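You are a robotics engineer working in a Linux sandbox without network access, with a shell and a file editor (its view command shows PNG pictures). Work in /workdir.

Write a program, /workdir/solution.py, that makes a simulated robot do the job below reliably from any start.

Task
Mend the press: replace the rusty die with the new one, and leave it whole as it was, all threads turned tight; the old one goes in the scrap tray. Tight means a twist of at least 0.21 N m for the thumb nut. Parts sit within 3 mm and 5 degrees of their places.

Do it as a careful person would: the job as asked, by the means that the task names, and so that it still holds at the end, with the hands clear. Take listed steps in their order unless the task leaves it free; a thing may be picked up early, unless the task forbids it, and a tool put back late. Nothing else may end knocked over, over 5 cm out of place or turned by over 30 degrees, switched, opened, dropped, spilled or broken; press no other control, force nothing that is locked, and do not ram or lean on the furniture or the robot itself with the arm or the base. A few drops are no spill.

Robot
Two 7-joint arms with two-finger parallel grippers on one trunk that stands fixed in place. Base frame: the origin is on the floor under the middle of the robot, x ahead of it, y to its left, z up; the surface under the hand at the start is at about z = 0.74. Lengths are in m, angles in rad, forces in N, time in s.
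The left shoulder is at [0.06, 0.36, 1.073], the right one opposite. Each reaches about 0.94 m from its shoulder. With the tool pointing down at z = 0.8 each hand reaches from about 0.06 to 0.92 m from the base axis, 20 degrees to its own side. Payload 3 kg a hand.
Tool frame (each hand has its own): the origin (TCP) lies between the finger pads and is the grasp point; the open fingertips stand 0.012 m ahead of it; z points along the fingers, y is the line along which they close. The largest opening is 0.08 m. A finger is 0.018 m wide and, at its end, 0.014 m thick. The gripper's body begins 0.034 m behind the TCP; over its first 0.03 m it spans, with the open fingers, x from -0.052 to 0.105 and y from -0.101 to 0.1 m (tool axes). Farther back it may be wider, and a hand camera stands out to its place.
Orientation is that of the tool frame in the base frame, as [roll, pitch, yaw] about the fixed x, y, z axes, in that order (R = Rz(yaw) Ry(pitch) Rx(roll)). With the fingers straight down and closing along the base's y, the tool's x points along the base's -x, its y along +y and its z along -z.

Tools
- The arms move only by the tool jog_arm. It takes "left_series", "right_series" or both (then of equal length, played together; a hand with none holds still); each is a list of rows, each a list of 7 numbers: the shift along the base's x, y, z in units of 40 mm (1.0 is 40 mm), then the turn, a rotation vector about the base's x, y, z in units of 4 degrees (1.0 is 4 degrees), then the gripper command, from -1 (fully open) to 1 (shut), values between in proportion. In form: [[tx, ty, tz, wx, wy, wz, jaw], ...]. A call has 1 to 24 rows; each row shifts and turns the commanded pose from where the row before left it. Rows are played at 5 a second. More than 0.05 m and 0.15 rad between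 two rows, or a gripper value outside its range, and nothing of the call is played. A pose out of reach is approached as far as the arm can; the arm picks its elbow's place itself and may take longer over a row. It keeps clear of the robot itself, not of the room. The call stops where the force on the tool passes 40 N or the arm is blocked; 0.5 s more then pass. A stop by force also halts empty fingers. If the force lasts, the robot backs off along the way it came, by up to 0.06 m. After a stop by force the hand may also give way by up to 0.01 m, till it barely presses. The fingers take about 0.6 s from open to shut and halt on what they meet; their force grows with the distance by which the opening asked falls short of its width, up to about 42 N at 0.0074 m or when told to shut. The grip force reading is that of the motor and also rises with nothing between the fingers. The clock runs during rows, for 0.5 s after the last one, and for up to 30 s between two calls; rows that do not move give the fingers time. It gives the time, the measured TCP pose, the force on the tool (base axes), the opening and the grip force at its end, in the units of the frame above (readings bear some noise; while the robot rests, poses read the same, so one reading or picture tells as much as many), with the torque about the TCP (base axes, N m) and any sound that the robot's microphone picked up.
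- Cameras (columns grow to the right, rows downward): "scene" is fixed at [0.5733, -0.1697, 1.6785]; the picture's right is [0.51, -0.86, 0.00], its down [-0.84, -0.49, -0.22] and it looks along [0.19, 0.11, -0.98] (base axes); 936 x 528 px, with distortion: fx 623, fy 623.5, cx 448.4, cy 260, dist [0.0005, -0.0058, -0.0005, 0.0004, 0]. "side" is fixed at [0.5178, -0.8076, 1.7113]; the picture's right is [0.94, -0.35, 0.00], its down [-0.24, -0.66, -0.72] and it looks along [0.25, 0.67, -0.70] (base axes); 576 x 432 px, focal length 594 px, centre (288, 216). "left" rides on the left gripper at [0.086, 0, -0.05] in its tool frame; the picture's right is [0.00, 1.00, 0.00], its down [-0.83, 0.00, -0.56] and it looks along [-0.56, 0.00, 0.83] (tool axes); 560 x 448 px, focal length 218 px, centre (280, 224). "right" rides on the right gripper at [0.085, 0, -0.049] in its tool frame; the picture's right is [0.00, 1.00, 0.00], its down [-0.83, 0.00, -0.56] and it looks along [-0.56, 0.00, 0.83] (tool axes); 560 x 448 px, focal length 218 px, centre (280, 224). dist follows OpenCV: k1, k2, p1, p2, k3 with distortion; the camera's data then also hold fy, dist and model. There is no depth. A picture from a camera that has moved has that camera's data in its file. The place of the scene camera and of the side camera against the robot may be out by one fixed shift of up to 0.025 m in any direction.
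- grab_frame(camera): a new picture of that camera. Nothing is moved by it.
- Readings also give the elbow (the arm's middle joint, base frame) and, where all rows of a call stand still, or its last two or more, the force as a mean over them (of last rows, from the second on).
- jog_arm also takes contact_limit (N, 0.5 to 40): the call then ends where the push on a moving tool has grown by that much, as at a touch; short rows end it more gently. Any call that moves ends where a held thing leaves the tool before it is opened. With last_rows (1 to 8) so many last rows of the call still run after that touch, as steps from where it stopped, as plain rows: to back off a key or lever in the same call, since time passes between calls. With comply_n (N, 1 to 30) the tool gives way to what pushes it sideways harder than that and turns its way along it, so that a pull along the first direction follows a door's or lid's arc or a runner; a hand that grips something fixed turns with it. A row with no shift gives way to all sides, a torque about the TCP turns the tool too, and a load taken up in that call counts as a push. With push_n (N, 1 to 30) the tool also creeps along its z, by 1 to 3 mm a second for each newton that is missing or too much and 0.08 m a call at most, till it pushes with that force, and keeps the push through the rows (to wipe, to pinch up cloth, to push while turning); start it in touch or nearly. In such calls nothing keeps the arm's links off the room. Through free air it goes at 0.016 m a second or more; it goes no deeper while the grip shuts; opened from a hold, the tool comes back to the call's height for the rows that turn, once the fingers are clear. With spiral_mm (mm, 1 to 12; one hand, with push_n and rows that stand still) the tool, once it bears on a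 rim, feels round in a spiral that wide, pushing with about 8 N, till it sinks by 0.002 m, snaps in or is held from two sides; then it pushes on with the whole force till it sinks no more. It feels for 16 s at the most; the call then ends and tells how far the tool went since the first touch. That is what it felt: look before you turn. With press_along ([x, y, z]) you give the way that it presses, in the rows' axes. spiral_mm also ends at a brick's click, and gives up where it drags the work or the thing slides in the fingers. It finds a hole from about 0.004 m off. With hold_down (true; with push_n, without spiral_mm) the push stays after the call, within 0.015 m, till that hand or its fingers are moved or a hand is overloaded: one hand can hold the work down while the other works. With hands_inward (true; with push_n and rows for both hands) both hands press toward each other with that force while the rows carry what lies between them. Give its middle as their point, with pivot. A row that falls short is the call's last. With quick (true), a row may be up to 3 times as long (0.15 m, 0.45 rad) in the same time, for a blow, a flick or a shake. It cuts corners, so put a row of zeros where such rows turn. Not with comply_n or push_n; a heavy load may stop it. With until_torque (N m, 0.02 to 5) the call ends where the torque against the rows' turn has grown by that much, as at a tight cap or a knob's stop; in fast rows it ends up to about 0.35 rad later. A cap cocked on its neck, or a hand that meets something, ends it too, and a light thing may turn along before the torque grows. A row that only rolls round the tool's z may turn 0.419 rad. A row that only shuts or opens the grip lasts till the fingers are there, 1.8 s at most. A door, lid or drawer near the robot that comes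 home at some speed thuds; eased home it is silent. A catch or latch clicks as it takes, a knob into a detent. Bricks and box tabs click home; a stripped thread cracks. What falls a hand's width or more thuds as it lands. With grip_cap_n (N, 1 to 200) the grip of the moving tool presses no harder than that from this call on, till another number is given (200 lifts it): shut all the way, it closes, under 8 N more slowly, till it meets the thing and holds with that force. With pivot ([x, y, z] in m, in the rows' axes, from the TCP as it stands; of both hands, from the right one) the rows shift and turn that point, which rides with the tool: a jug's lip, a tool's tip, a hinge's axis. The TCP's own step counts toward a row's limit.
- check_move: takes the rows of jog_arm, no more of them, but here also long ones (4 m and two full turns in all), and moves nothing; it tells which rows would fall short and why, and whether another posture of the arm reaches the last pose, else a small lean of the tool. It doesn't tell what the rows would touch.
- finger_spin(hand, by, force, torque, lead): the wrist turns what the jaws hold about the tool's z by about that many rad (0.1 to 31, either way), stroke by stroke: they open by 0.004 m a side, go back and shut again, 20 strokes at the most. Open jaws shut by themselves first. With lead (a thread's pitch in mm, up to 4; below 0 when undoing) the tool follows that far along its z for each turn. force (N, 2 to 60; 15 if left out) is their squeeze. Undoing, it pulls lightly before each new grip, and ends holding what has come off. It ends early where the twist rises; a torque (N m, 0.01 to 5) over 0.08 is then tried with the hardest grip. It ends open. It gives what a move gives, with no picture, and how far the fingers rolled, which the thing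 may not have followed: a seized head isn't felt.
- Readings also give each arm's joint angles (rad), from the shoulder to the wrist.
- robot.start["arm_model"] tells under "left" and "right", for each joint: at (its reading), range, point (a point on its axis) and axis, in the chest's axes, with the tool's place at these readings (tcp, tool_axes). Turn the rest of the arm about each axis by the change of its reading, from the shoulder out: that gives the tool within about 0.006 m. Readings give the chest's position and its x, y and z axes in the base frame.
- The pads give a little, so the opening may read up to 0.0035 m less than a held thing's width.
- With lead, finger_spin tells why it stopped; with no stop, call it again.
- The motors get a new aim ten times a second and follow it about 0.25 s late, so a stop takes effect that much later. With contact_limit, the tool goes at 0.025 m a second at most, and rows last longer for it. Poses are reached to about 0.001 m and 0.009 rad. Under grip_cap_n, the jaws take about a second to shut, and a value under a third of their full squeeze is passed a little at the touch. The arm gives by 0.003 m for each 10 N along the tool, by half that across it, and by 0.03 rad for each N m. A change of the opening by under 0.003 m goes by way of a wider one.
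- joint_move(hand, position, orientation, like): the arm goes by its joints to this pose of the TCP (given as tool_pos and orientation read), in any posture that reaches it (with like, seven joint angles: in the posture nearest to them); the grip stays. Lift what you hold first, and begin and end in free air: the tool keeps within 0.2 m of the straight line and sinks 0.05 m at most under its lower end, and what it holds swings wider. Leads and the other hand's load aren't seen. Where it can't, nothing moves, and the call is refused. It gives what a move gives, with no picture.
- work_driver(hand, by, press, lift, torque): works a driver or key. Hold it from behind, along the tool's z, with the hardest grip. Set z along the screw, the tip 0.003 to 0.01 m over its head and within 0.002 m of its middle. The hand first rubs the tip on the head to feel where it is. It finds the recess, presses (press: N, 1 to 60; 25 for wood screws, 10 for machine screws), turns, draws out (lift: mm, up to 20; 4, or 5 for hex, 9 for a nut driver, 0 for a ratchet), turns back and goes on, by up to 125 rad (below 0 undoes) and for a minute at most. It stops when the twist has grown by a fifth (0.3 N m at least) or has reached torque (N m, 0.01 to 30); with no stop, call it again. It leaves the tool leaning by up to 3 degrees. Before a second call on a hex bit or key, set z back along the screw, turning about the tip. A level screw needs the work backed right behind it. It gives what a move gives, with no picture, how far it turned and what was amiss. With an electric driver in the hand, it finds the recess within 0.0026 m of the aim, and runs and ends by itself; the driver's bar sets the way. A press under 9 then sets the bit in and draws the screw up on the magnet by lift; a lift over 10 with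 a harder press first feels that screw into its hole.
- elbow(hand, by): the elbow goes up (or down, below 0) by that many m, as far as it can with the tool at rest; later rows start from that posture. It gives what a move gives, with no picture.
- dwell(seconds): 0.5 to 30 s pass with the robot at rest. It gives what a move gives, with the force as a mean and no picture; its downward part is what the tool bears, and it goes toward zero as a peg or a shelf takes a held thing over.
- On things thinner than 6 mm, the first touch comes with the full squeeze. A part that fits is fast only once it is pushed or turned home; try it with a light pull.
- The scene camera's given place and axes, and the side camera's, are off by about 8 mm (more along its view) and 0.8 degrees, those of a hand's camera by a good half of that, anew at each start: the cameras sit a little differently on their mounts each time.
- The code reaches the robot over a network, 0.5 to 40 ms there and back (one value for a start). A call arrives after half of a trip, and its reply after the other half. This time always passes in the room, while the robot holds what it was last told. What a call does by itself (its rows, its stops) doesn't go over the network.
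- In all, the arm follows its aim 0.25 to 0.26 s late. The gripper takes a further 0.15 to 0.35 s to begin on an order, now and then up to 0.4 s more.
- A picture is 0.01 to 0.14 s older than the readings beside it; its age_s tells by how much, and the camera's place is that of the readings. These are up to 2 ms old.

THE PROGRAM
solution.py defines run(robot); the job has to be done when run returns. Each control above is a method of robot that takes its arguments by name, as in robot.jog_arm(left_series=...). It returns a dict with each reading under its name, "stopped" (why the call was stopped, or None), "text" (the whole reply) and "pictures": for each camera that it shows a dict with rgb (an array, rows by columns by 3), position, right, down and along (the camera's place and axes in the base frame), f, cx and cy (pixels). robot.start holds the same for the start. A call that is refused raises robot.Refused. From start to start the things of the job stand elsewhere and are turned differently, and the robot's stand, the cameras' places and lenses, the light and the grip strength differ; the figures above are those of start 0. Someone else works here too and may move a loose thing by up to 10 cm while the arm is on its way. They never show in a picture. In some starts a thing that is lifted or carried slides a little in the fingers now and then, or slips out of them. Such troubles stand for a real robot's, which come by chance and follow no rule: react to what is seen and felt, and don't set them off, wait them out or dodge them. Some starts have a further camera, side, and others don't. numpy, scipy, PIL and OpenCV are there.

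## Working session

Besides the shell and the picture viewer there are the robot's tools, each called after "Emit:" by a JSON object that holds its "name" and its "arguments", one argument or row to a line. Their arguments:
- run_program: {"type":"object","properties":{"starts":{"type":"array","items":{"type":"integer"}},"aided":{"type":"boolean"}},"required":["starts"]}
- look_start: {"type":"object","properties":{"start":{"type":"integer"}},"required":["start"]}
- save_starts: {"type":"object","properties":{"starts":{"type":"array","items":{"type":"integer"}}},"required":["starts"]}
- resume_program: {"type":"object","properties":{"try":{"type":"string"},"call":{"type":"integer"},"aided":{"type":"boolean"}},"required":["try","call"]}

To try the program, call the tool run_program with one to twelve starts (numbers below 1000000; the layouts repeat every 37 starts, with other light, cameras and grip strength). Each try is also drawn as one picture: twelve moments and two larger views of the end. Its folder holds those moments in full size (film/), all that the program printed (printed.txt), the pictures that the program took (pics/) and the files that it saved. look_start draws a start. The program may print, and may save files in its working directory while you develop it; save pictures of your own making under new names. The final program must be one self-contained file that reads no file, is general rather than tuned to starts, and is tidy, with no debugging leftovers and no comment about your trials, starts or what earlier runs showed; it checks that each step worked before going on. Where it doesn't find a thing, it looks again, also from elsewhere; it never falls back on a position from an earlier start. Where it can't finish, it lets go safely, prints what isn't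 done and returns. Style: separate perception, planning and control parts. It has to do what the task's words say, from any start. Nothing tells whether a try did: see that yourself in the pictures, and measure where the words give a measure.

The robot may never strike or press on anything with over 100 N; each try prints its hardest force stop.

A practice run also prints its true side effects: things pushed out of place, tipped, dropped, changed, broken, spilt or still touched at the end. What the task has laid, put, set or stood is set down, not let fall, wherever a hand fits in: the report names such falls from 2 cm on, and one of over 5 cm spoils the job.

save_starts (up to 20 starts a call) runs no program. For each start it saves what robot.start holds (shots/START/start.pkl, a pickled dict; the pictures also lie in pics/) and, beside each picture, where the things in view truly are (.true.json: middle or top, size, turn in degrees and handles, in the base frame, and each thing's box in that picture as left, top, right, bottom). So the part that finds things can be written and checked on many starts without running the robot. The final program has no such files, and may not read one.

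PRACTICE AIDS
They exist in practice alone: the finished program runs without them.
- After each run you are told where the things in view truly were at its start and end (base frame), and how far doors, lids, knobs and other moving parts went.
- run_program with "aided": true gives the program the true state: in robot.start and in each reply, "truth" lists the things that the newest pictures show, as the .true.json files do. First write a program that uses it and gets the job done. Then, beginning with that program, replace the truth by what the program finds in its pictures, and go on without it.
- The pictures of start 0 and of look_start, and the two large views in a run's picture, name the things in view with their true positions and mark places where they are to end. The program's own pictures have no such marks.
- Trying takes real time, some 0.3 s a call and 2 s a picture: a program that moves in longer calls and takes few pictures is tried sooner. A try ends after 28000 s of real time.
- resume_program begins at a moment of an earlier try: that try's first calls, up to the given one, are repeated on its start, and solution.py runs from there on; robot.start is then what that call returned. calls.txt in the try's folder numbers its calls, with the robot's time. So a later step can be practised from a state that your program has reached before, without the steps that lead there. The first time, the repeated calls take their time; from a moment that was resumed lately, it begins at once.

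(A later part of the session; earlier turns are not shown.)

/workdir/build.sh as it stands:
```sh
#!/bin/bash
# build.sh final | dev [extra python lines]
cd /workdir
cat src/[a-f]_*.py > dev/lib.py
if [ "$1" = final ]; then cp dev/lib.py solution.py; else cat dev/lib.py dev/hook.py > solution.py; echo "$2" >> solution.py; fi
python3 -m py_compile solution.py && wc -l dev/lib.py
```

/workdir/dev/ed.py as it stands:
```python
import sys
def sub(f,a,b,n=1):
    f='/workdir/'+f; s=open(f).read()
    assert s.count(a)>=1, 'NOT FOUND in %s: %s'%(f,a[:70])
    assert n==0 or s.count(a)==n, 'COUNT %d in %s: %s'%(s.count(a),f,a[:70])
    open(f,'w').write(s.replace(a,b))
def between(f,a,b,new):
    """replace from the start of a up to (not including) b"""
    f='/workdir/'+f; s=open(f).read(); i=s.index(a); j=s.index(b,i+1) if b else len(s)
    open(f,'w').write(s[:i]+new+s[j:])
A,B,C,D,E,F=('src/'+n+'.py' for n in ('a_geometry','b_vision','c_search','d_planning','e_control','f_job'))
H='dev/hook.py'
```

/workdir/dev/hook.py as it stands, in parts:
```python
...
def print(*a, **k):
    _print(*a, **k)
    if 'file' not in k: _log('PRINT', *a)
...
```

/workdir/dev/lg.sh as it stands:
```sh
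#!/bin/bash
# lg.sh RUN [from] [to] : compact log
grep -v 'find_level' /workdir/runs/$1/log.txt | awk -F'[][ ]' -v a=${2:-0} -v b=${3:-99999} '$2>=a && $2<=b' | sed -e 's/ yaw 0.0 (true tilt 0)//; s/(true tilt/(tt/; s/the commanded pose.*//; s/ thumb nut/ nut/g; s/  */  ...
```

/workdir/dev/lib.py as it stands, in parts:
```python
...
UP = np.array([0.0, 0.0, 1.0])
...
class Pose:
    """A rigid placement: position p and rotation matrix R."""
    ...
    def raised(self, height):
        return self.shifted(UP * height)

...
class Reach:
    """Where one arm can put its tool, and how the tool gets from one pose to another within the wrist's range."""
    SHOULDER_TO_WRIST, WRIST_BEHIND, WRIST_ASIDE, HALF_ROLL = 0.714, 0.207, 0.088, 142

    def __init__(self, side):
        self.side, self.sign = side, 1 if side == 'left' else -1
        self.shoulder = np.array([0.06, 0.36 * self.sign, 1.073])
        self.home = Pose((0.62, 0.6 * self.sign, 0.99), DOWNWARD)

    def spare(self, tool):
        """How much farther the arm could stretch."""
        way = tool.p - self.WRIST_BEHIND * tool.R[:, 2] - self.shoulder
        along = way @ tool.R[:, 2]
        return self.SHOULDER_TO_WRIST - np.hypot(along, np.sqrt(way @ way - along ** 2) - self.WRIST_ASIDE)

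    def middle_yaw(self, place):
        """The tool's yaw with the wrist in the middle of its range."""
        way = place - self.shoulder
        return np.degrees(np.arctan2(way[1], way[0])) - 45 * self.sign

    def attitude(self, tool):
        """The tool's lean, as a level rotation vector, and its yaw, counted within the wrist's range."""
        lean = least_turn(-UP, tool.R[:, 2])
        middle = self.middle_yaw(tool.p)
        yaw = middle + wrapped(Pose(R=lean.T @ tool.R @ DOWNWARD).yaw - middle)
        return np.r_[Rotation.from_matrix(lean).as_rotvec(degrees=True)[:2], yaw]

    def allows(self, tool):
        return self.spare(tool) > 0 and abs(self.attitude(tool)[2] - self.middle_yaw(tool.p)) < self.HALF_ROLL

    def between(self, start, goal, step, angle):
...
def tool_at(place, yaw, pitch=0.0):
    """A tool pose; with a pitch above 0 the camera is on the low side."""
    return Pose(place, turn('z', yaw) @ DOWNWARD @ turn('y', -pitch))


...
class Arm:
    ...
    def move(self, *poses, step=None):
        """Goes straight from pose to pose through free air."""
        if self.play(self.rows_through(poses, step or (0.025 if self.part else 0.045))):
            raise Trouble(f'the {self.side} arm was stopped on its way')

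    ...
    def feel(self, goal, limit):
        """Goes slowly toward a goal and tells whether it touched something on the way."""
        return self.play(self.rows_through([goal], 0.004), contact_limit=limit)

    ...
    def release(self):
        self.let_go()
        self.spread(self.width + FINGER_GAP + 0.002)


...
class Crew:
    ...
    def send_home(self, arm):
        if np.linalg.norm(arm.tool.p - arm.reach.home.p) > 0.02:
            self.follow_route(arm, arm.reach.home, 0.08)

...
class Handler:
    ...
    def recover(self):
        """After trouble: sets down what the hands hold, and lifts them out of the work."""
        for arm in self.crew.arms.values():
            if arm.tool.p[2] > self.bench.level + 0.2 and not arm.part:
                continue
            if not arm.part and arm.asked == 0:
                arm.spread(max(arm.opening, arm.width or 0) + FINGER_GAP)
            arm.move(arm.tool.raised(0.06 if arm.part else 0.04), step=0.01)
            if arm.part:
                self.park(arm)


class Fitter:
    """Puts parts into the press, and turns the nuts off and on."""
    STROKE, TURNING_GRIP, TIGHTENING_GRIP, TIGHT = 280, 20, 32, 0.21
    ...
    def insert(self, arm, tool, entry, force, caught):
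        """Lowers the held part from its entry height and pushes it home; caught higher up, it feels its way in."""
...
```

```bash
cd /workdir && W=220 dev/lg.sh 040_start171 300 | head -70; tail -45 runs/040_start171/moves.txt | cut -c1-230
```

```text
[363 668s] confirm right nut 0.58 gap 1.2 mm 0.0 deg [0.7681 -0.0739 0.8148] yaw 0.1 tilt 0.0 ERR [0.1 -0.9 -0.2]
[363 668s] ===== fasten ['left nut'] real 696
[363 668s] best_any_grasp None (5.4s)
[363 668s] dragging left nut left [0.8368 0.1551 0.7634] att [2. -12. -170.] by [-0.01 -0.0173 0. ] 
[368 689s] PRINT Trouble: the left nut lay where no hand could take it.
[373 695s] recognise left nut [371, 373] 0.65/0.33 [0.8217 0.1374 0.7468] yaw -123.6 tilt 180.0 (2.7s)
[373 695s] best_any_grasp left nut left w 0.030 att [-10. -3. -74.] room 0.0049 spare 0.017 (2.6s)
[375 702s] confirm left nut 0.61 gap 0.4 mm 0.0 deg [0.8214 0.1375 0.7468] yaw 49.4 tilt 180.0
[380 709s] best_placing left nut [0.7027 0.1474 0.7616] att [21. -43. -154.] tilt 122 yaw 116 
[382 713s] find_held left nut 0.53 d [-0. -0.2 0.3] ang 0.1 [0.7083 0.151 0.7865] yaw 116.1 tilt 121.5 ERR [-0.7 -0. 0.5] yaw 0.0 (tt 122) 
[390 721s] recognise left nut [388, 390] 0.68/0.35 [0.7127 0.1519 0.7468] yaw -145.8 tilt 180.0 ERR [-0.3 0.9 -0.2] yaw 0.0 (tt 180) (2.9s)
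[390 721s] best_any_grasp left nut left w 0.030 att [5. -24. 12.] room 0.0075 spare 0.166 (1.7s)
[392 730s] confirm left nut 0.55 gap 0.6 mm 0.0 deg [0.7127 0.1525 0.7468] yaw 85.5 tilt 180.0 ERR [-0.3 1.5 -0.2] yaw 0.0 (tt 180)
[398 738s] best_placing left nut [0.7002 0.1512 0.7619] att [-7. -47. -189.] tilt 107 yaw -114 
[401 745s] find_held left nut 0.59 d [0. -0.7 0.4] ang 0.0 [0.7106 0.1514 0.7855] yaw -113.3 tilt 107.2 ERR [-0.4 0.4 -1.5] yaw 0.0 (tt 107) 
[402 745s] NOTE jog_arm {} left hand out of reach, approached as far as the arm can: row 2 (row 2: joint 6 at its end (1 is at the shoulder); short by 0.01 m and 0.0 rad)
[403 746s] NOTE jog_arm {'contact_limit': 3} left hand out of reach, approached as far as the arm can: row 3 (row 3: joint 6 at its end (1 is at the shoulder); short by 0.005 m and 0.0 rad)
[403 748s] PRINT Trouble: the left nut did not meet the bench at its height.
[404 750s] best_placing left nut [0.6898 0.2206 0.7621] att [-8. -47. -189.] tilt 107 yaw -114 
[405 750s] NOTE jog_arm {} left hand out of reach, approached as far as the arm can: row 3 (row 3: joint 6 at its end (1 is at the shoulder); short by 0.02 m and 0.0 rad)
[406 751s] find_held left nut 0.58 d [0. -0.2 0.2] ang 0.0 [0.7053 0.1859 0.8128] yaw -114.0 tilt 107.6 ERR [-0.7 0.9 -1.2] yaw 0.0 (tt 108) 
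[407 751s] NOTE jog_arm {} left hand out of reach, approached as far as the arm can: row 1 (row 1: joint 6 at its end (1 is at the shoulder); short by 0.007 m and 0.0 rad)
[408 752s] NOTE jog_arm {'contact_limit': 3} left hand out of reach, approached as far as the arm can: row 2 (row 2: joint 6 at its end (1 is at the shoulder); short by 0.005 m and 0.0 rad)
[408 752s] PRINT Trouble: the left nut did not meet the bench at its height.
[409 754s] best_placing left nut [0.6897 0.2804 0.7622] att [-7. -47. -189.] tilt 107 yaw -114 
[410 754s] NOTE jog_arm {} left hand out of reach, approached as far as the arm can: row 3 (row 3: joint 6 at its end (1 is at the shoulder); short by 0.019 m and 0.0 rad)
[411 756s] find_held left nut 0.60 d [0. -0. -0.2] ang 0.0 [0.7021 0.2292 0.836 ] yaw -113.5 tilt 107.7 ERR [-0.9 0.2 -1. ] yaw 0.0 (tt 108) 
[412 756s] NOTE jog_arm {} left hand out of reach, approached as far as the arm can: row 1 (row 1: joint 6 at its end (1 is at the shoulder); short by 0.006 m and 0.0 rad)
[413 756s] NOTE jog_arm {'contact_limit': 3} left hand out of reach, approached as far as the arm can: row 2 (row 2: joint 6 at its end (1 is at the shoulder); short by 0.005 m and 0.0 rad)
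[414 758s] NOTE jog_arm {'contact_limit': 3} left hand out of reach, approached as far as the arm can: row 2 (row 2: joint 6 at its end (1 is at the shoulder); short by 0.004 m and 0.0 rad)
[414 758s] PRINT Trouble: the left nut did not meet the bench at its height.
[415 760s] best_placing left nut [0.6902 0.3575 0.7621] att [9. -47. -169.] tilt 107 yaw -94 
[416 760s] NOTE jog_arm {} left hand out of reach, approached as far as the arm can: row 5 (row 5: joint 6 at its end (1 is at the shoulder); short by 0.014 m and 0.035 rad)
[417 762s] find_held left nut 0.61 d [0. 0.5 0.4] ang 0.0 [0.701 0.3123 0.8282] yaw -100.8 tilt 108.1 ERR [-0. 0.3 -0.8] yaw 0.0 (tt 108) 
[418 762s] NOTE jog_arm {} left hand out of reach, approached as far as the arm can: row 1 (row 1: joint 6 at its end (1 is at the shoulder); short by 0.005 m and 0.0 rad)
[419 763s] NOTE jog_arm {'contact_limit': 3} left hand out of reach, approached as far as the arm can: row 2 (row 2: joint 6 at its end (1 is at the shoulder); short by 0.003 m and 0.0 rad)
[420 764s] NOTE jog_arm {'contact_limit': 3} left hand out of reach, approached as far as the arm can: row 2 (row 2: joint 6 at its end (1 is at the shoulder); short by 0.003 m and 0.0 rad)
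[420 764s] PRINT Trouble: the left nut did not meet the bench at its height.
[420 764s] PRINT Stopped: the hands do not come free. Not done: screw the left nut on tight.
[421 764s] NOTE jog_arm {'contact_limit': 3} left hand out of reach, approached as far as the arm can: row 2 (row 2: joint 6 at its end (1 is at the shoulder); short by 0.003 m and 0.0 rad)
[424 773s] END real 792
[369 690.8] jog_arm l 5  [0.8278, 0.1385, 0.794] [-0.3, 0.4, 0.6] [-0.04, 0.03, 0.0] 0.0001 25.5 q 0.1 1.1 0.4 1.1 -0.6 0.8 -2.4 
[370 692.5] jog_arm l 5  [0.8153, 0.1365, 0.812] [0.1, -0.4, -0.3] [0.01, 0.01, 0.0] 0.0798 0.1 q 0.1 1.2 0.5 0.9 -0.5 1.1 -2.5 
[372 695.3] jog_arm l 11  [0.8219, 0.1296, 0.8126] [-0.5, 0.4, 0.8] [0.01, 0.01, -0.01] 0.0798 0.0 q 0.2 1.2 0.3 0.8 -0.3 1.2 -1.2 
[374 701.8] jog_arm l 4  [0.8221, 0.14, 0.8043] [0.7, 0.1, -0.9] [0.02, 0.0, 0.01] 0.0421 0.0 q 0.1 1.1 0.3 1.0 -0.2 0.9 -1.0 
[376 702.9] jog_arm l 2  [0.8224, 0.1389, 0.782] [-0.1, -0.5, 0.4] [-0.02, 0.01, 0.03] 0.0421 0.1 q 0.1 1.2 0.3 1.0 -0.2 0.9 -1.0 
[377 704.8] jog_arm l 7 {'contact_limit': 5} [0.822, 0.139, 0.7555] [-0.2, 0.1, 0.0] [0.03, 0.02, -0.01] 0.0421 0.0 q 0.1 1.2 0.3 1.0 -0.2 0.9 -1.0 
[378 705.5] jog_arm l 1  [0.8218, 0.1393, 0.7542] [-0.3, 0.5, -0.4] [0.0, 0.0, 0.01] 0.0421 0.1 q 0.1 1.2 0.3 1.0 -0.2 0.9 -1.0 
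[379 707.4] jog_arm l 1 {'grip_cap_n': 40} [0.8218, 0.1393, 0.7541] [0.0, -0.4, -0.2] [0.01, 0.0, 0.01] 0.0293 32.0 q 0.1 1.2 0.3 1.0 -0.2 0.9 -1.0 
[380 708.7] jog_arm l 4  [0.8233, 0.1393, 0.7837] [0.6, 0.6, -0.3] [-0.03, 0.01, 0.0] 0.0293 32.1 q 0.1 1.2 0.3 1.0 -0.2 0.9 -1.0 
[381 712.6] jog_arm l 16  [0.704, 0.1484, 0.7916] [0.9, 0.2, -0.5] [0.04, -0.04, 0.01] 0.0287 30.4 q 0.7 0.8 -0.4 1.8 -1.5 0.4 -0.8 
[383 713.7] jog_arm l 2  [0.7045, 0.1478, 0.7722] [0.7, 0.3, -0.9] [0.04, 0.01, 0.01] 0.0287 30.5 q 0.7 0.8 -0.4 1.8 -1.5 0.4 -0.8 
[384 715.1] jog_arm l 11 {'contact_limit': 3} [0.7035, 0.1483, 0.7615] [-0.1, 0.2, -0.4] [0.0, 0.03, -0.01] 0.0286 30.1 q 0.7 0.9 -0.4 1.8 -1.5 0.4 -0.7 stopped in row 5 (left hand): the force on the tool changed by as much as was
[385 716.2] jog_arm l 1  [0.7035, 0.1482, 0.7616] [0.3, 0.8, -0.7] [-0.01, -0.02, 0.03] 0.0435 0.0 q 0.7 0.9 -0.4 1.8 -1.5 0.4 -0.7 
[386 717.6] jog_arm l 4  [0.7033, 0.1476, 0.8068] [-0.4, -1.1, 0.2] [-0.02, 0.01, 0.03] 0.0435 0.0 q 0.7 0.8 -0.4 1.8 -1.4 0.4 -0.8 
[387 719.3] jog_arm l 5  [0.6841, 0.138, 0.8166] [0.1, 0.2, 0.5] [0.03, 0.03, 0.0] 0.0794 0.0 q 0.3 0.6 0.1 1.9 -0.7 0.5 -1.7 
[389 721.1] jog_arm l 6  [0.7164, 0.1585, 0.8205] [-0.5, 0.2, -0.3] [-0.01, -0.02, -0.02] 0.0794 0.1 q -0.1 0.9 0.4 1.5 -0.1 1.0 -2.1 
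[391 730.5] jog_arm l 21  [0.711, 0.1505, 0.8046] [0.0, 1.0, 0.2] [-0.04, -0.03, -0.01] 0.0413 0.0 q 0.8 0.8 -0.4 1.9 0.2 0.2 0.5 
[393 731.5] jog_arm l 2  [0.7083, 0.1526, 0.7829] [-0.6, 0.4, 0.4] [-0.03, -0.02, -0.01] 0.0413 0.0 q 0.8 0.8 -0.4 1.9 0.2 0.1 0.5 
[394 732.3] jog_arm l 1  [0.7101, 0.1509, 0.784] [-1.6, -1.4, -0.6] [0.04, 0.01, -0.02] 0.0413 0.1 q 0.8 0.8 -0.4 1.9 0.2 0.1 0.5 
[395 733.0] jog_arm l 1  [0.7096, 0.1518, 0.783] [-0.2, -0.1, -0.5] [-0.02, -0.02, 0.0] 0.0413 0.1 q 0.8 0.8 -0.4 1.9 0.2 0.1 0.5 
[396 734.9] jog_arm l 7 {'contact_limit': 5} [0.7106, 0.1523, 0.7551] [-0.3, 0.9, 0.4] [-0.04, 0.02, 0.04] 0.0413 0.1 q 0.7 0.9 -0.4 1.9 0.2 0.1 0.5 
[397 736.6] jog_arm l 1 {'grip_cap_n': 40} [0.7107, 0.1523, 0.7554] [-0.1, 0.2, 1.2] [-0.01, 0.0, 0.02] 0.0292 31.5 q 0.7 0.9 -0.4 1.9 0.2 0.1 0.5 
[398 737.9] jog_arm l 4  [0.7101, 0.1526, 0.7848] [0.0, 0.4, -0.8] [0.02, 0.03, 0.02] 0.0292 32.2 q 0.8 0.8 -0.4 1.9 0.2 0.1 0.5 
[399 743.6] jog_arm l 24  [0.7039, 0.1525, 0.7988] [0.4, 0.4, -0.4] [0.0, -0.02, 0.01] 0.0292 32.2 q 1.0 1.1 -0.9 2.0 -0.7 -0.6 -1.2 
[400 745.3] jog_arm l 6  [0.7036, 0.1522, 0.791] [0.3, 0.3, -0.6] [-0.02, 0.03, -0.03] 0.0292 31.9 q 0.8 1.0 -0.6 2.0 -0.1 -0.6 -2.5 
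[402 746.4] jog_arm l 2  [0.7018, 0.1512, 0.7839] [0.2, -0.3, -0.6] [0.02, 0.01, -0.02] 0.0292 31.7 q 0.7 0.9 -0.5 2.0 -0.1 -0.6 -2.6 left hand out of reach, approached as far as the arm can: row 2 (row 2: joint 6 at its end (1 is
[403 747.5] jog_arm l 14 {'contact_limit': 3} [0.7022, 0.1512, 0.7775] [0.6, -0.3, 0.0] [-0.01, 0.01, 0.06] 0.0292 32.2 q 0.7 1.0 -0.5 2.0 -0.1 -0.6 -2.6 left hand out of reach, approached as far as the arm can: row 3 (row 3: join
[404 749.5] jog_arm l 7  [0.7022, 0.1506, 0.8373] [0.1, -0.8, -0.6] [0.02, 0.0, 0.04] 0.0292 32.7 q 0.8 0.8 -0.5 2.1 -0.1 -0.5 -2.6 
[405 750.7] jog_arm l 6  [0.6982, 0.1866, 0.8184] [0.1, 0.1, -0.7] [-0.03, 0.0, -0.01] 0.0292 32.3 q 0.6 0.8 -0.3 2.1 -0.0 -0.6 -2.8 left hand out of reach, approached as far as the arm can: row 3 (row 3: joint 6 at its end (1 is 
[407 751.6] jog_arm l 6  [0.6983, 0.1877, 0.8161] [0.8, -0.1, -1.2] [-0.01, 0.02, 0.02] 0.0292 31.7 q 0.5 0.8 -0.3 2.1 0.0 -0.6 -2.9 left hand out of reach, approached as far as the arm can: row 1 (row 1: joint 6 at its end (1 is 
[408 752.5] jog_arm l 23 {'contact_limit': 3} [0.6971, 0.1885, 0.8139] [-0.1, -0.4, -0.1] [0.01, 0.04, 0.0] 0.0292 31.9 q 0.5 0.8 -0.3 2.1 0.0 -0.6 -2.9 left hand out of reach, approached as far as the arm can: row 2 (row 2: joint
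[409 754.4] jog_arm l 7  [0.6967, 0.1901, 0.8751] [-0.6, 0.0, -0.9] [-0.01, -0.02, -0.01] 0.0292 31.9 q 0.6 0.6 -0.3 2.2 0.0 -0.5 -2.9 
[410 755.6] jog_arm l 7  [0.6951, 0.2298, 0.8415] [-0.2, -0.5, -0.4] [-0.02, -0.01, -0.02] 0.0292 32.3 q 0.4 0.7 -0.2 2.2 -0.0 -0.6 -3.0 left hand out of reach, approached as far as the arm can: row 3 (row 3: joint 6 at its end (1
[412 756.5] jog_arm l 9  [0.6955, 0.232, 0.8395] [0.3, 0.0, -0.2] [-0.04, 0.01, 0.03] 0.0292 32.3 q 0.3 0.7 -0.1 2.2 0.0 -0.6 -3.1 left hand out of reach, approached as far as the arm can: row 1 (row 1: joint 6 at its end (1 is at
[413 757.5] jog_arm l 24 {'contact_limit': 3} [0.6952, 0.2328, 0.8365] [-0.3, 0.1, -0.1] [-0.02, 0.04, 0.01] 0.0292 32.4 q 0.3 0.7 -0.1 2.2 0.0 -0.6 -3.1 left hand out of reach, approached as far as the arm can: row 2 (row 2: join
[414 758.4] jog_arm l 6 {'contact_limit': 3} [0.6961, 0.2348, 0.8323] [-1.3, -0.3, 0.2] [-0.01, 0.0, 0.02] 0.0292 32.1 q 0.3 0.7 -0.1 2.2 0.0 -0.6 -3.0 left hand out of reach, approached as far as the arm can: row 2 (row 2: joint 
[415 760.1] jog_arm l 6  [0.6958, 0.2334, 0.8924] [1.3, -0.3, 0.5] [-0.01, 0.04, -0.01] 0.0292 32.0 q 0.3 0.5 -0.2 2.3 -0.0 -0.5 -3.0 
[416 761.8] jog_arm l 9  [0.6938, 0.3116, 0.8341] [0.4, -0.7, -0.5] [0.03, -0.01, 0.02] 0.0289 32.3 q 0.5 0.7 -0.4 2.3 0.0 -0.6 -2.8 left hand out of reach, approached as far as the arm can: row 5 (row 5: joint 6 at its end (1 is 
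[418 762.7] jog_arm l 8  [0.6943, 0.3154, 0.8307] [0.7, 0.6, -0.8] [0.03, 0.02, 0.01] 0.0289 31.8 q 0.5 0.7 -0.4 2.2 0.0 -0.6 -2.8 left hand out of reach, approached as far as the arm can: row 1 (row 1: joint 6 at its end (1 is at
[419 763.6] jog_arm l 24 {'contact_limit': 3} [0.6946, 0.3174, 0.8266] [0.1, 0.4, -1.2] [0.04, 0.02, 0.0] 0.0289 31.9 q 0.5 0.7 -0.4 2.2 -0.0 -0.6 -2.7 left hand out of reach, approached as far as the arm can: row 2 (row 2: joint 
[420 764.5] jog_arm l 4 {'contact_limit': 3} [0.694, 0.3191, 0.8231] [0.2, 0.2, -1.0] [0.02, 0.03, -0.03] 0.0289 31.9 q 0.5 0.8 -0.4 2.2 -0.0 -0.6 -2.7 left hand out of reach, approached as far as the arm can: row 2 (row 2: joint 
[421 765.5] jog_arm l 22 {'contact_limit': 3} [0.6946, 0.3186, 0.8184] [0.7, -0.8, 0.1] [0.03, 0.0, -0.02] 0.0289 32.2 q 0.5 0.8 -0.5 2.2 -0.0 -0.6 -2.7 left hand out of reach, approached as far as the arm can: row 2 (row 2: joint
[422 766.6] jog_arm l 1  [0.6945, 0.3186, 0.8179] [0.7, 0.2, 0.0] [-0.01, 0.0, -0.02] 0.0439 0.0 q 0.5 0.8 -0.5 2.2 -0.0 -0.6 -2.7 
[423 772.0] jog_arm l 24  [0.6236, 0.5867, 0.982] [0.4, 0.1, 0.5] [0.0, 0.03, 0.02] 0.0799 0.0 q -0.0 0.3 -0.4 2.0 0.1 0.9 -0.6 
[424 772.9] jog_arm l 2  [0.6203, 0.5995, 0.9903] [-0.7, -0.4, 0.7] [-0.01, -0.02, -0.01] 0.0799 0.1 q -0.0 0.3 -0.4 1.9 0.1 0.9 -0.5 
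```

```bash
cd /workdir && grep -l "joint 6 at its end" runs/*/moves.txt | wc -l; grep -ho "joint [0-9] at its end" runs/0[234]*/moves.txt | sort | uniq -c; grep -c "at its end" runs/0[234]*/moves.txt | grep -v ":0"; python3 - <<'EOF'
import pickle
s=pickle.load(open('/workdir/shots/200/start.pkl','rb'))
for j in s['arm_model']['left']['joints'] if isinstance(s['arm_model']['left'],dict) and 'joints' in s['arm_model']['left'] else [s['arm_model']['left']]: print(j)
EOF
cat > dev/t40.py <<'EOF'
import sys,glob,pickle,re
sys.path.insert(0,'/workdir/dev')
from lib import *
def backbend(self, tool):
    way = tool.p - self.WRIST_BEHIND * tool.R[:, 2] - self.shoulder
    outward = np.r_[way[:2] / np.linalg.norm(way[:2]), 0]
    lean = np.arctan2(tool.R[:, 2] @ outward, -tool.R[2, 2])
    far, high = way @ outward - self.WRIST_ASIDE * np.cos(lean), way[2] - self.WRIST_ASIDE * np.sin(lean)
    span = np.hypot(far, high)
    bend = np.arccos(min(1, (0.393**2 + span**2 - 0.327**2) / (2 * 0.393 * span)))
    return np.degrees(lean + bend - np.arctan2(far, -high)) + 12
out=[]
for r in sorted(glob.glob('/workdir/runs/040_*')+glob.glob('/workdir/runs/036_*')):
    mv={}
    for l in open(r+'/moves.txt'):
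        m=re.match(r'\[(\d+) [\d.]+\] (\w+) (\w) .* q ((?:-?\d\.\d ){7})',l)
        if m: mv[int(m[1])]=(m[3],np.array(m[4].split(),float))
    for f in glob.glob(r+'/v*.pkl'):
        v=pickle.load(open(f,'rb'))
        if v['hand'] is None or v['n']-1 not in mv: continue
        side,q=mv[v['n']-1]
        tool=Pose(*v['hand'][:2])
        out.append((backbend(Reach('left' if side=='l' else 'right'),tool),-np.degrees(q[5]),np.degrees(q[4]),np.degrees(q[2])))
out=np.array(out); out=out[np.argsort(-out[:,0])]
print(len(out)); print(out[:25].round())
k=np.abs(out[:,2])<25; print(np.percentile(out[k,0]-out[k,1],[1,10,50,90,99]))
EOF
python3 dev/t40.py
```

```text
1
    111 joint 1 at its end
     14 joint 6 at its end
runs/020_start22/moves.txt:52
runs/020_start23/moves.txt:59
runs/040_start171/moves.txt:14
{'at': [0.12462, -0.01868, 0.0391, 2.17363, 0.00087, 0.98663, 0.16301], 'range': [[-2.86234, 2.86234], [-1.72788, 1.72788], [-2.86234, 2.86234], [0.10472, 3.03687], [-2.86234, 2.86234], [-0.57596, 3.12414], [-3.64774, 2.07694]], 'point': [[0.06, 0.36, 0.0], [0.06, 0.36, 0.0], [0.0541, 0.3607, 0.3159], [0.1355, 0.3473, 0.3175], [0.4965, 0.2877, 0.1745], [0.4965, 0.2877, 0.1745], [0.5833, 0.2734, 0.0675]], 'axis': [[0.0, 0.0, -1.0], [0.1244, 0.9922, 0.0], [0.0186, -0.0023, -0.9998], [0.1631, 0.9866, 0.0007], [-0.8231, 0.1356, 0.5515], [0.1626, 0.9867, 0.0], [0.0, 0.0, 1.0]], 'slides': [False, False, False, False, False, False, False], 'tcp': [0.5833, 0.2734, -0.0325], 'tool_axes': [[-1.0, 0.0004, 0.0], [0.0004, 1.0, 0.0], [0.0, 0.0, -1.0]]}
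1442
[[  41.  -29. -155.   46.]
 [  41.  -17. -160.   23.]
 [  36.   29.   -6.  -46.]
 [  34.   34.    0.  -23.]
 [  33.   34.   -6.  -34.]
 [  33.   34.   -0.  -17.]
 [  33.   34.   -0.  -11.]
 [  28.   -6. -155.   11.]
 [  28.   29.   -6.  -34.]
 [  27.   34.  -40.  -52.]
 [  23.  -17.  -97.  -34.]
 [  22.  -11. -109.  -17.]
 [  20.   23.  -52.  -46.]
 [  19.  -29. -109.    6.]
 [  18.   11.  -34.  -52.]
 [  18.   11.  -11.  -46.]
 [  16.   -6.  -63.  -52.]
 [  16.   23.  -74.  -34.]
 [  15.   17.  -80.  -34.]
 [  15.   11.  -97.  -23.]
 [  15.   11.  -92.  -23.]
 [  13.  -23.  -86.  -23.]
 [  12.  -23.  -80.  -29.]
 [  10.   -6.  -52.  -46.]
 [   6.  -34.  -86.   -6.]]
[-2.54802104 -1.51973184  0.86202301  2.99856855  4.9804128 ]
```

```bash
cd /workdir && cat > /tmp/e2.py <<'EOF'
import sys
sys.path.insert(0,'/workdir/dev')
from ed import *
sub(D, """    SHOULDER_TO_WRIST, WRIST_BEHIND, WRIST_ASIDE, HALF_ROLL = 0.714, 0.207, 0.088, 142
""", """    UPPER_ARM, FOREARM, SHOULDER_TO_WRIST, WRIST_BEHIND, WRIST_ASIDE = 0.327, 0.393, 0.714, 0.207, 0.088
    FOREARM_SKEW, MOST_BACKBEND, HALF_ROLL = 12, 25, 142
""")
sub(D, """    def middle_yaw(self, place):
""", """    def backbend(self, tool):
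        \"\"\"How far the wrist has to bend outward from the line of the forearm, with the elbow up.\"\"\"
        way = tool.p - self.WRIST_BEHIND * tool.R[:, 2] - self.shoulder
        distance = np.linalg.norm(way[:2])
        lean = np.arctan2(tool.R[:2, 2] @ way[:2] / distance, -tool.R[2, 2])
        far, low = distance - self.WRIST_ASIDE * np.cos(lean), self.WRIST_ASIDE * np.sin(lean) - way[2]
        span = np.hypot(far, low)
        steeper = np.arccos(min(1.0, (self.FOREARM ** 2 + span ** 2 - self.UPPER_ARM ** 2) / (2 * self.FOREARM * span)))
        return np.degrees(lean + steeper - np.arctan2(far, low)) + self.FOREARM_SKEW

    def middle_yaw(self, place):
""")
sub(D, """        return self.spare(tool) > 0 and abs(self.attitude(tool)[2] - self.middle_yaw(tool.p)) < self.HALF_ROLL
""", """        return (self.spare(tool) > 0 and self.backbend(tool) < self.MOST_BACKBEND
                and abs(self.attitude(tool)[2] - self.middle_yaw(tool.p)) < self.HALF_ROLL)
""")
sub(F, """                if arm.part:
                    arm.feel(arm.tool.raised(self.bench.level - arm.tool.p[2]), 3)
                    arm.release()
                self.crew.send_home(arm)
""", """                if arm.part:
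                    arm.move(tool_at(arm.tool.p + UP * 0.02, arm.yaw))
                    if arm.feel(arm.tool.raised(self.bench.level - arm.tool.p[2]), 3):
                        arm.release()
                self.crew.send_home(arm)
""")
EOF
python3 /tmp/e2.py && ./build.sh dev "STRESS=0.4" && awk 'length>120{print FILENAME": "FNR": "length}' src/*.py; grep -n "def\|====" runs/040_start171/log.txt | tail -5; ls runs/040_start171/state*; cat dev/exp_place.py; grep -n "STRESS" runs/040_start171/log.txt
```

```text
2105 dev/lib.py
38:[152 332s] ===== scrap [] real 360
47:[182 376s] ===== put_back ['new die'] real 390
57:[220 446s] ===== put_back ['bridge'] real 497
61:[234 469s] ===== fasten ['right thumb nut'] real 525
80:[363 668s] ===== fasten ['left thumb nut'] real 696
runs/040_start171/state0000.pkl
runs/040_start171/state0026.pkl
runs/040_start171/state0078.pkl
runs/040_start171/state0136.pkl
runs/040_start171/state0152.pkl
runs/040_start171/state0182.pkl
runs/040_start171/state0220.pkl
runs/040_start171/state0234.pkl
runs/040_start171/state0363.pkl
def put_at(job, part, arm, spot):
    b,h=job.bench,job.handler
    h.fetch(part,arm); ob=b.obstacles(); best=[]
    out=arm.reach.middle_yaw(spot)+45*arm.reach.sign
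    for lean in (5,10,15,20):
        for swing in (0,25,-25,50,-50):
            for yaw in range(0,360,10):
                R=turn('z',out+swing)@turn('y',-lean)@turn('z',yaw)@DOWNWARD; Rp=R@arm.held.R
                pose=Pose(spot-UP*(part.shape.surface(0.003)@Rp[2]).min()+UP*0.002,Rp); tool=pose@arm.held.inverse()
                if arm.reach.allows(tool): best.append((min(ob.hand_gap(tool.raised(z),arm.width+0.01) for z in (0,0.02,0.04))-lean*1e-4,tool))
    g,tool=max(best,key=lambda x:x[0]); _log('PUT',g,arm.reach.attitude(tool))
    job.crew.travel(arm,tool.raised(0.05)); arm.move(tool.raised(0.015),step=0.01); arm.feel(tool,3)
    arm.let_go(); arm.spread(arm.width+0.01); arm.move(arm.tool.raised(0.06),step=0.01); part.sure=False
    job.lookout.locate(part)
23:[71 165s] STRESS drop right thumb nut
28:[122 270s] STRESS drop left thumb nut
```

```bash
cd /workdir && ./build.sh dev "RESUME='/workdir/runs/040_start171/state0363.pkl'; STAGES=[10]"
```

```text
2105 dev/lib.py
```

Emit:
{"name": "resume_program", "arguments": {
  "try": "040_start171",
  "call": 363,
  "aided": true
}}

```text
start 171: the program ran to its end; ended at 899 s after 136 calls; force stops 0; side effects: none; picture: runs/041_start171/film.png
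truly, at the start (base frame, m): new die middle [0.753, -0.173, 0.753], turned -144.0 degrees; punch bridge middle [0.768, -0.015, 0.807], turned -90.0 degrees; thumb nut middle [0.768, 0.043, 0.815], turned -90.0 degrees; thumb nut middle [0.768, -0.073, 0.815], turned -90.0 degrees; rusty die middle [0.768, -0.015, 0.765], turned -90.0 degrees; former scrap top [0.828, 0.255, 0.744], turned -90.0 degrees; scrap tray middle [0.828, 0.255, 0.756], turned -90.0 degrees
truly, at the end (base frame, m): new die middle [0.768, -0.015, 0.765], turned -90.0 degrees; punch bridge middle [0.768, -0.015, 0.807], turned -90.0 degrees; thumb nut middle [0.768, 0.043, 0.815], turned -115.0 degrees; thumb nut middle [0.768, -0.073, 0.815], turned 67.0 degrees; rusty die middle [0.828, 0.255, 0.757], turned -90.0 degrees; former scrap top [0.828, 0.256, 0.744], turned -90.0 degrees
Trouble: the left thumb nut lay where no hand could take it.
Done: the new die is in, both nuts are tight, and the rusty die is in the scrap tray.
```

```bash
cd /workdir && W=200 dev/lg.sh 041_start171 | head -50; OMP_NUM_THREADS=1; cat dev/t26.py | head -50
```

```text
[0 668s] ===== fasten ['left nut'] real 0
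[0 668s] best_any_grasp None (6.0s)
[0 668s] dragging left nut left [0.8368 0.1551 0.7634] att [2. -12. -170.] by [-0.01 -0.0173 0. ] 
[6 691s] PRINT Trouble: the left nut lay where no hand could take it.
[11 697s] recognise left nut [9, 11] 0.67/0.33 [0.822 0.1368 0.7468] yaw -131.2 tilt 180.0 ERR [-0. -0.2 -0.2] yaw 0.0 (tt 180) (3.1s)
[11 697s] best_any_grasp left nut left w 0.030 att [-10. -3. -74.] room 0.0048 spare 0.016 (2.9s)
[13 704s] confirm left nut 0.61 gap 0.3 mm 0.0 deg [0.8217 0.1368 0.7468] yaw 49.4 tilt 180.0 ERR [-0.3 -0.2 -0.2] yaw 0.0 (tt 180)
[19 712s] best_placing left nut [0.7025 0.1473 0.7608] att [21. -43. -154.] tilt 122 yaw 116 
[21 716s] find_held left nut 0.49 d [0. -0.1 0.5] ang 0.0 [0.7062 0.1508 0.7867] yaw 115.8 tilt 122.1 ERR [0.2 -0.2 0.7] yaw 0.0 (tt 122) 
[29 724s] recognise left nut [27, 29] 0.69/0.36 [0.7206 0.1556 0.7468] yaw -142.0 tilt 180.0 ERR [-0.4 0.6 -0.2] yaw 0.0 (tt 180) (2.8s)
[29 724s] best_any_grasp left nut left w 0.030 att [-2. -25. -4.] room 0.0075 spare 0.166 (1.7s)
[31 733s] confirm left nut 0.56 gap 0.6 mm 0.0 deg [0.7212 0.156 0.7468] yaw 86.4 tilt 180.0 ERR [0.2 1. -0.2] yaw 0.0 (tt 180)
[37 740s] best_placing left nut [0.691 0.1449 0.7623] att [30. -42. -144.] tilt 103 yaw -84 
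[39 745s] find_held left nut 0.56 d [-0. 0.3 0.2] ang 0.0 [0.6974 0.1498 0.7866] yaw -84.6 tilt 103.1 ERR [-0.6 -0.2 -1.4] yaw 0.0 (tt 103) 
[47 754s] recognise left nut [45, 47] 0.60/0.50 [0.6945 0.1495 0.7546] yaw 127.6 tilt 90.0 ERR [-0.5 0.5 -0.4] yaw 0.0 (tt 90) (2.8s)
[47 754s] best_any_grasp left nut left w 0.030 att [-18. -1. -144.] room 0.0126 spare 0.142 (0.9s)
[49 759s] confirm left nut 0.54 gap 0.8 mm 1.8 deg [0.6943 0.1488 0.7546] yaw -83.8 tilt 90.0 ERR [-0.7 -0.2 -0.4] yaw 0.0 (tt 90)
[54 766s] best_placing left nut [0.692 0.1658 0.7574] att [27. -40. -145.] tilt 32 yaw -70 
[56 769s] find_held left nut 0.55 d [0. -0.1 0.2] ang 0.0 [0.6973 0.1701 0.7803] yaw -70.6 tilt 32.5 ERR [-0.7 0.1 0.3] yaw 0.0 (tt 32) 
[64 778s] recognise left nut [62, 64] 0.54/0.44 [0.6936 0.1647 0.7468] yaw -14.6 tilt 0.0 ERR [-0.4 -0.3 -0.2] (2.8s)
[66 782s] confirm left nut 0.63 gap 0.4 mm 0.0 deg [0.6935 0.1651 0.7468] yaw -70.6 tilt 0.0 ERR [-0.5 0.1 -0.2]
[75 793s] find_held left nut 0.50 d [-0. 0.3 -0.6] ang 0.0 [0.7687 0.0436 0.8404] yaw -109.9 tilt 0.4 ERR [-0.3 0.6 0.4] yaw 0.0 (tt 1) 
[135 894s] confirm left nut 0.54 gap 0.5 mm 0.0 deg [0.7675 0.0436 0.8148] yaw 0.1 tilt 0.0 ERR [-0.5 0.6 -0.2]
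[135 894s] PRINT Done: the new die is in, both nuts are tight, and the rusty die is in the scrap tray.
[136 898s] END real 153
from t12 import *
import glob, multiprocessing as mp
R=[Reach('left'),Reach('right')]
def one(k):
    rng=np.random.default_rng(k)
    run=['036_start154','036_start155','036_start156'][k%3]
    b=bench_of(sorted(glob.glob(f'/workdir/runs/{run}/state*.pkl'))[1]); nut=b.nuts[1]
    b.nuts[0].pose=None if k%2 else b.nuts[0].pose
    if k==0: nut.pose=Pose(*pickle.load(open('/workdir/ev/nut154.pkl','rb')))
    else:
        while True:
            t=rng.choice([0,90,180]); Rr=turn('z',rng.uniform(0,360))@turn('x',t)
            pose=b.press.pose@Pose([rng.uniform(-.047,.047),rng.uniform(0,.097),0.012+(0.0148 if t==90 else 0.007)],Rr)
            pts=pose.outward(NUT.surface(0.003)); pts=pts[pts[:,2]>b.level+0.0135]
            if min(x.shape.distance(x.pose.inward(pts)).min() for x in b.things(nut))>0: break
        nut.pose=pose
    t0=time.time(); g=best_any_grasp(nut,R[::-1],b.obstacles(nut),[]); s='%d rel %s tilt %.0f axis %s '%(k,b.press.pose.inward(nut.pose.p)[:2].round(3),nut.pose.tilt,nut.pose.R[:2,2].round(1))
    if g: return s+'grasp %s w %.3f att %s room %.4f %.0fs'%(g.reach.side,g.grip.width,g.reach.attitude(nut.pose@g.tool).round(),g.room(nut.pose,b.obstacles(nut)),time.time()-t0)
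    d=dragging(nut,R,b.obstacles(nut),[])
    return s+('DRAG %s by %s'%(d[0].attitude(d[1]).round(),(d[2].p-d[1].p).round(3)) if d else 'NOTHING')+' %.0fs'%(time.time()-t0)
if __name__=='__main__':
    with mp.Pool(2) as p:
        for s in p.imap(one,range(int(sys.argv[1]),int(sys.argv[2]))): print(s,flush=True)
```

```bash
cd /workdir && ./build.sh dev "STRESS=0.4"
```

```text
2105 dev/lib.py
```

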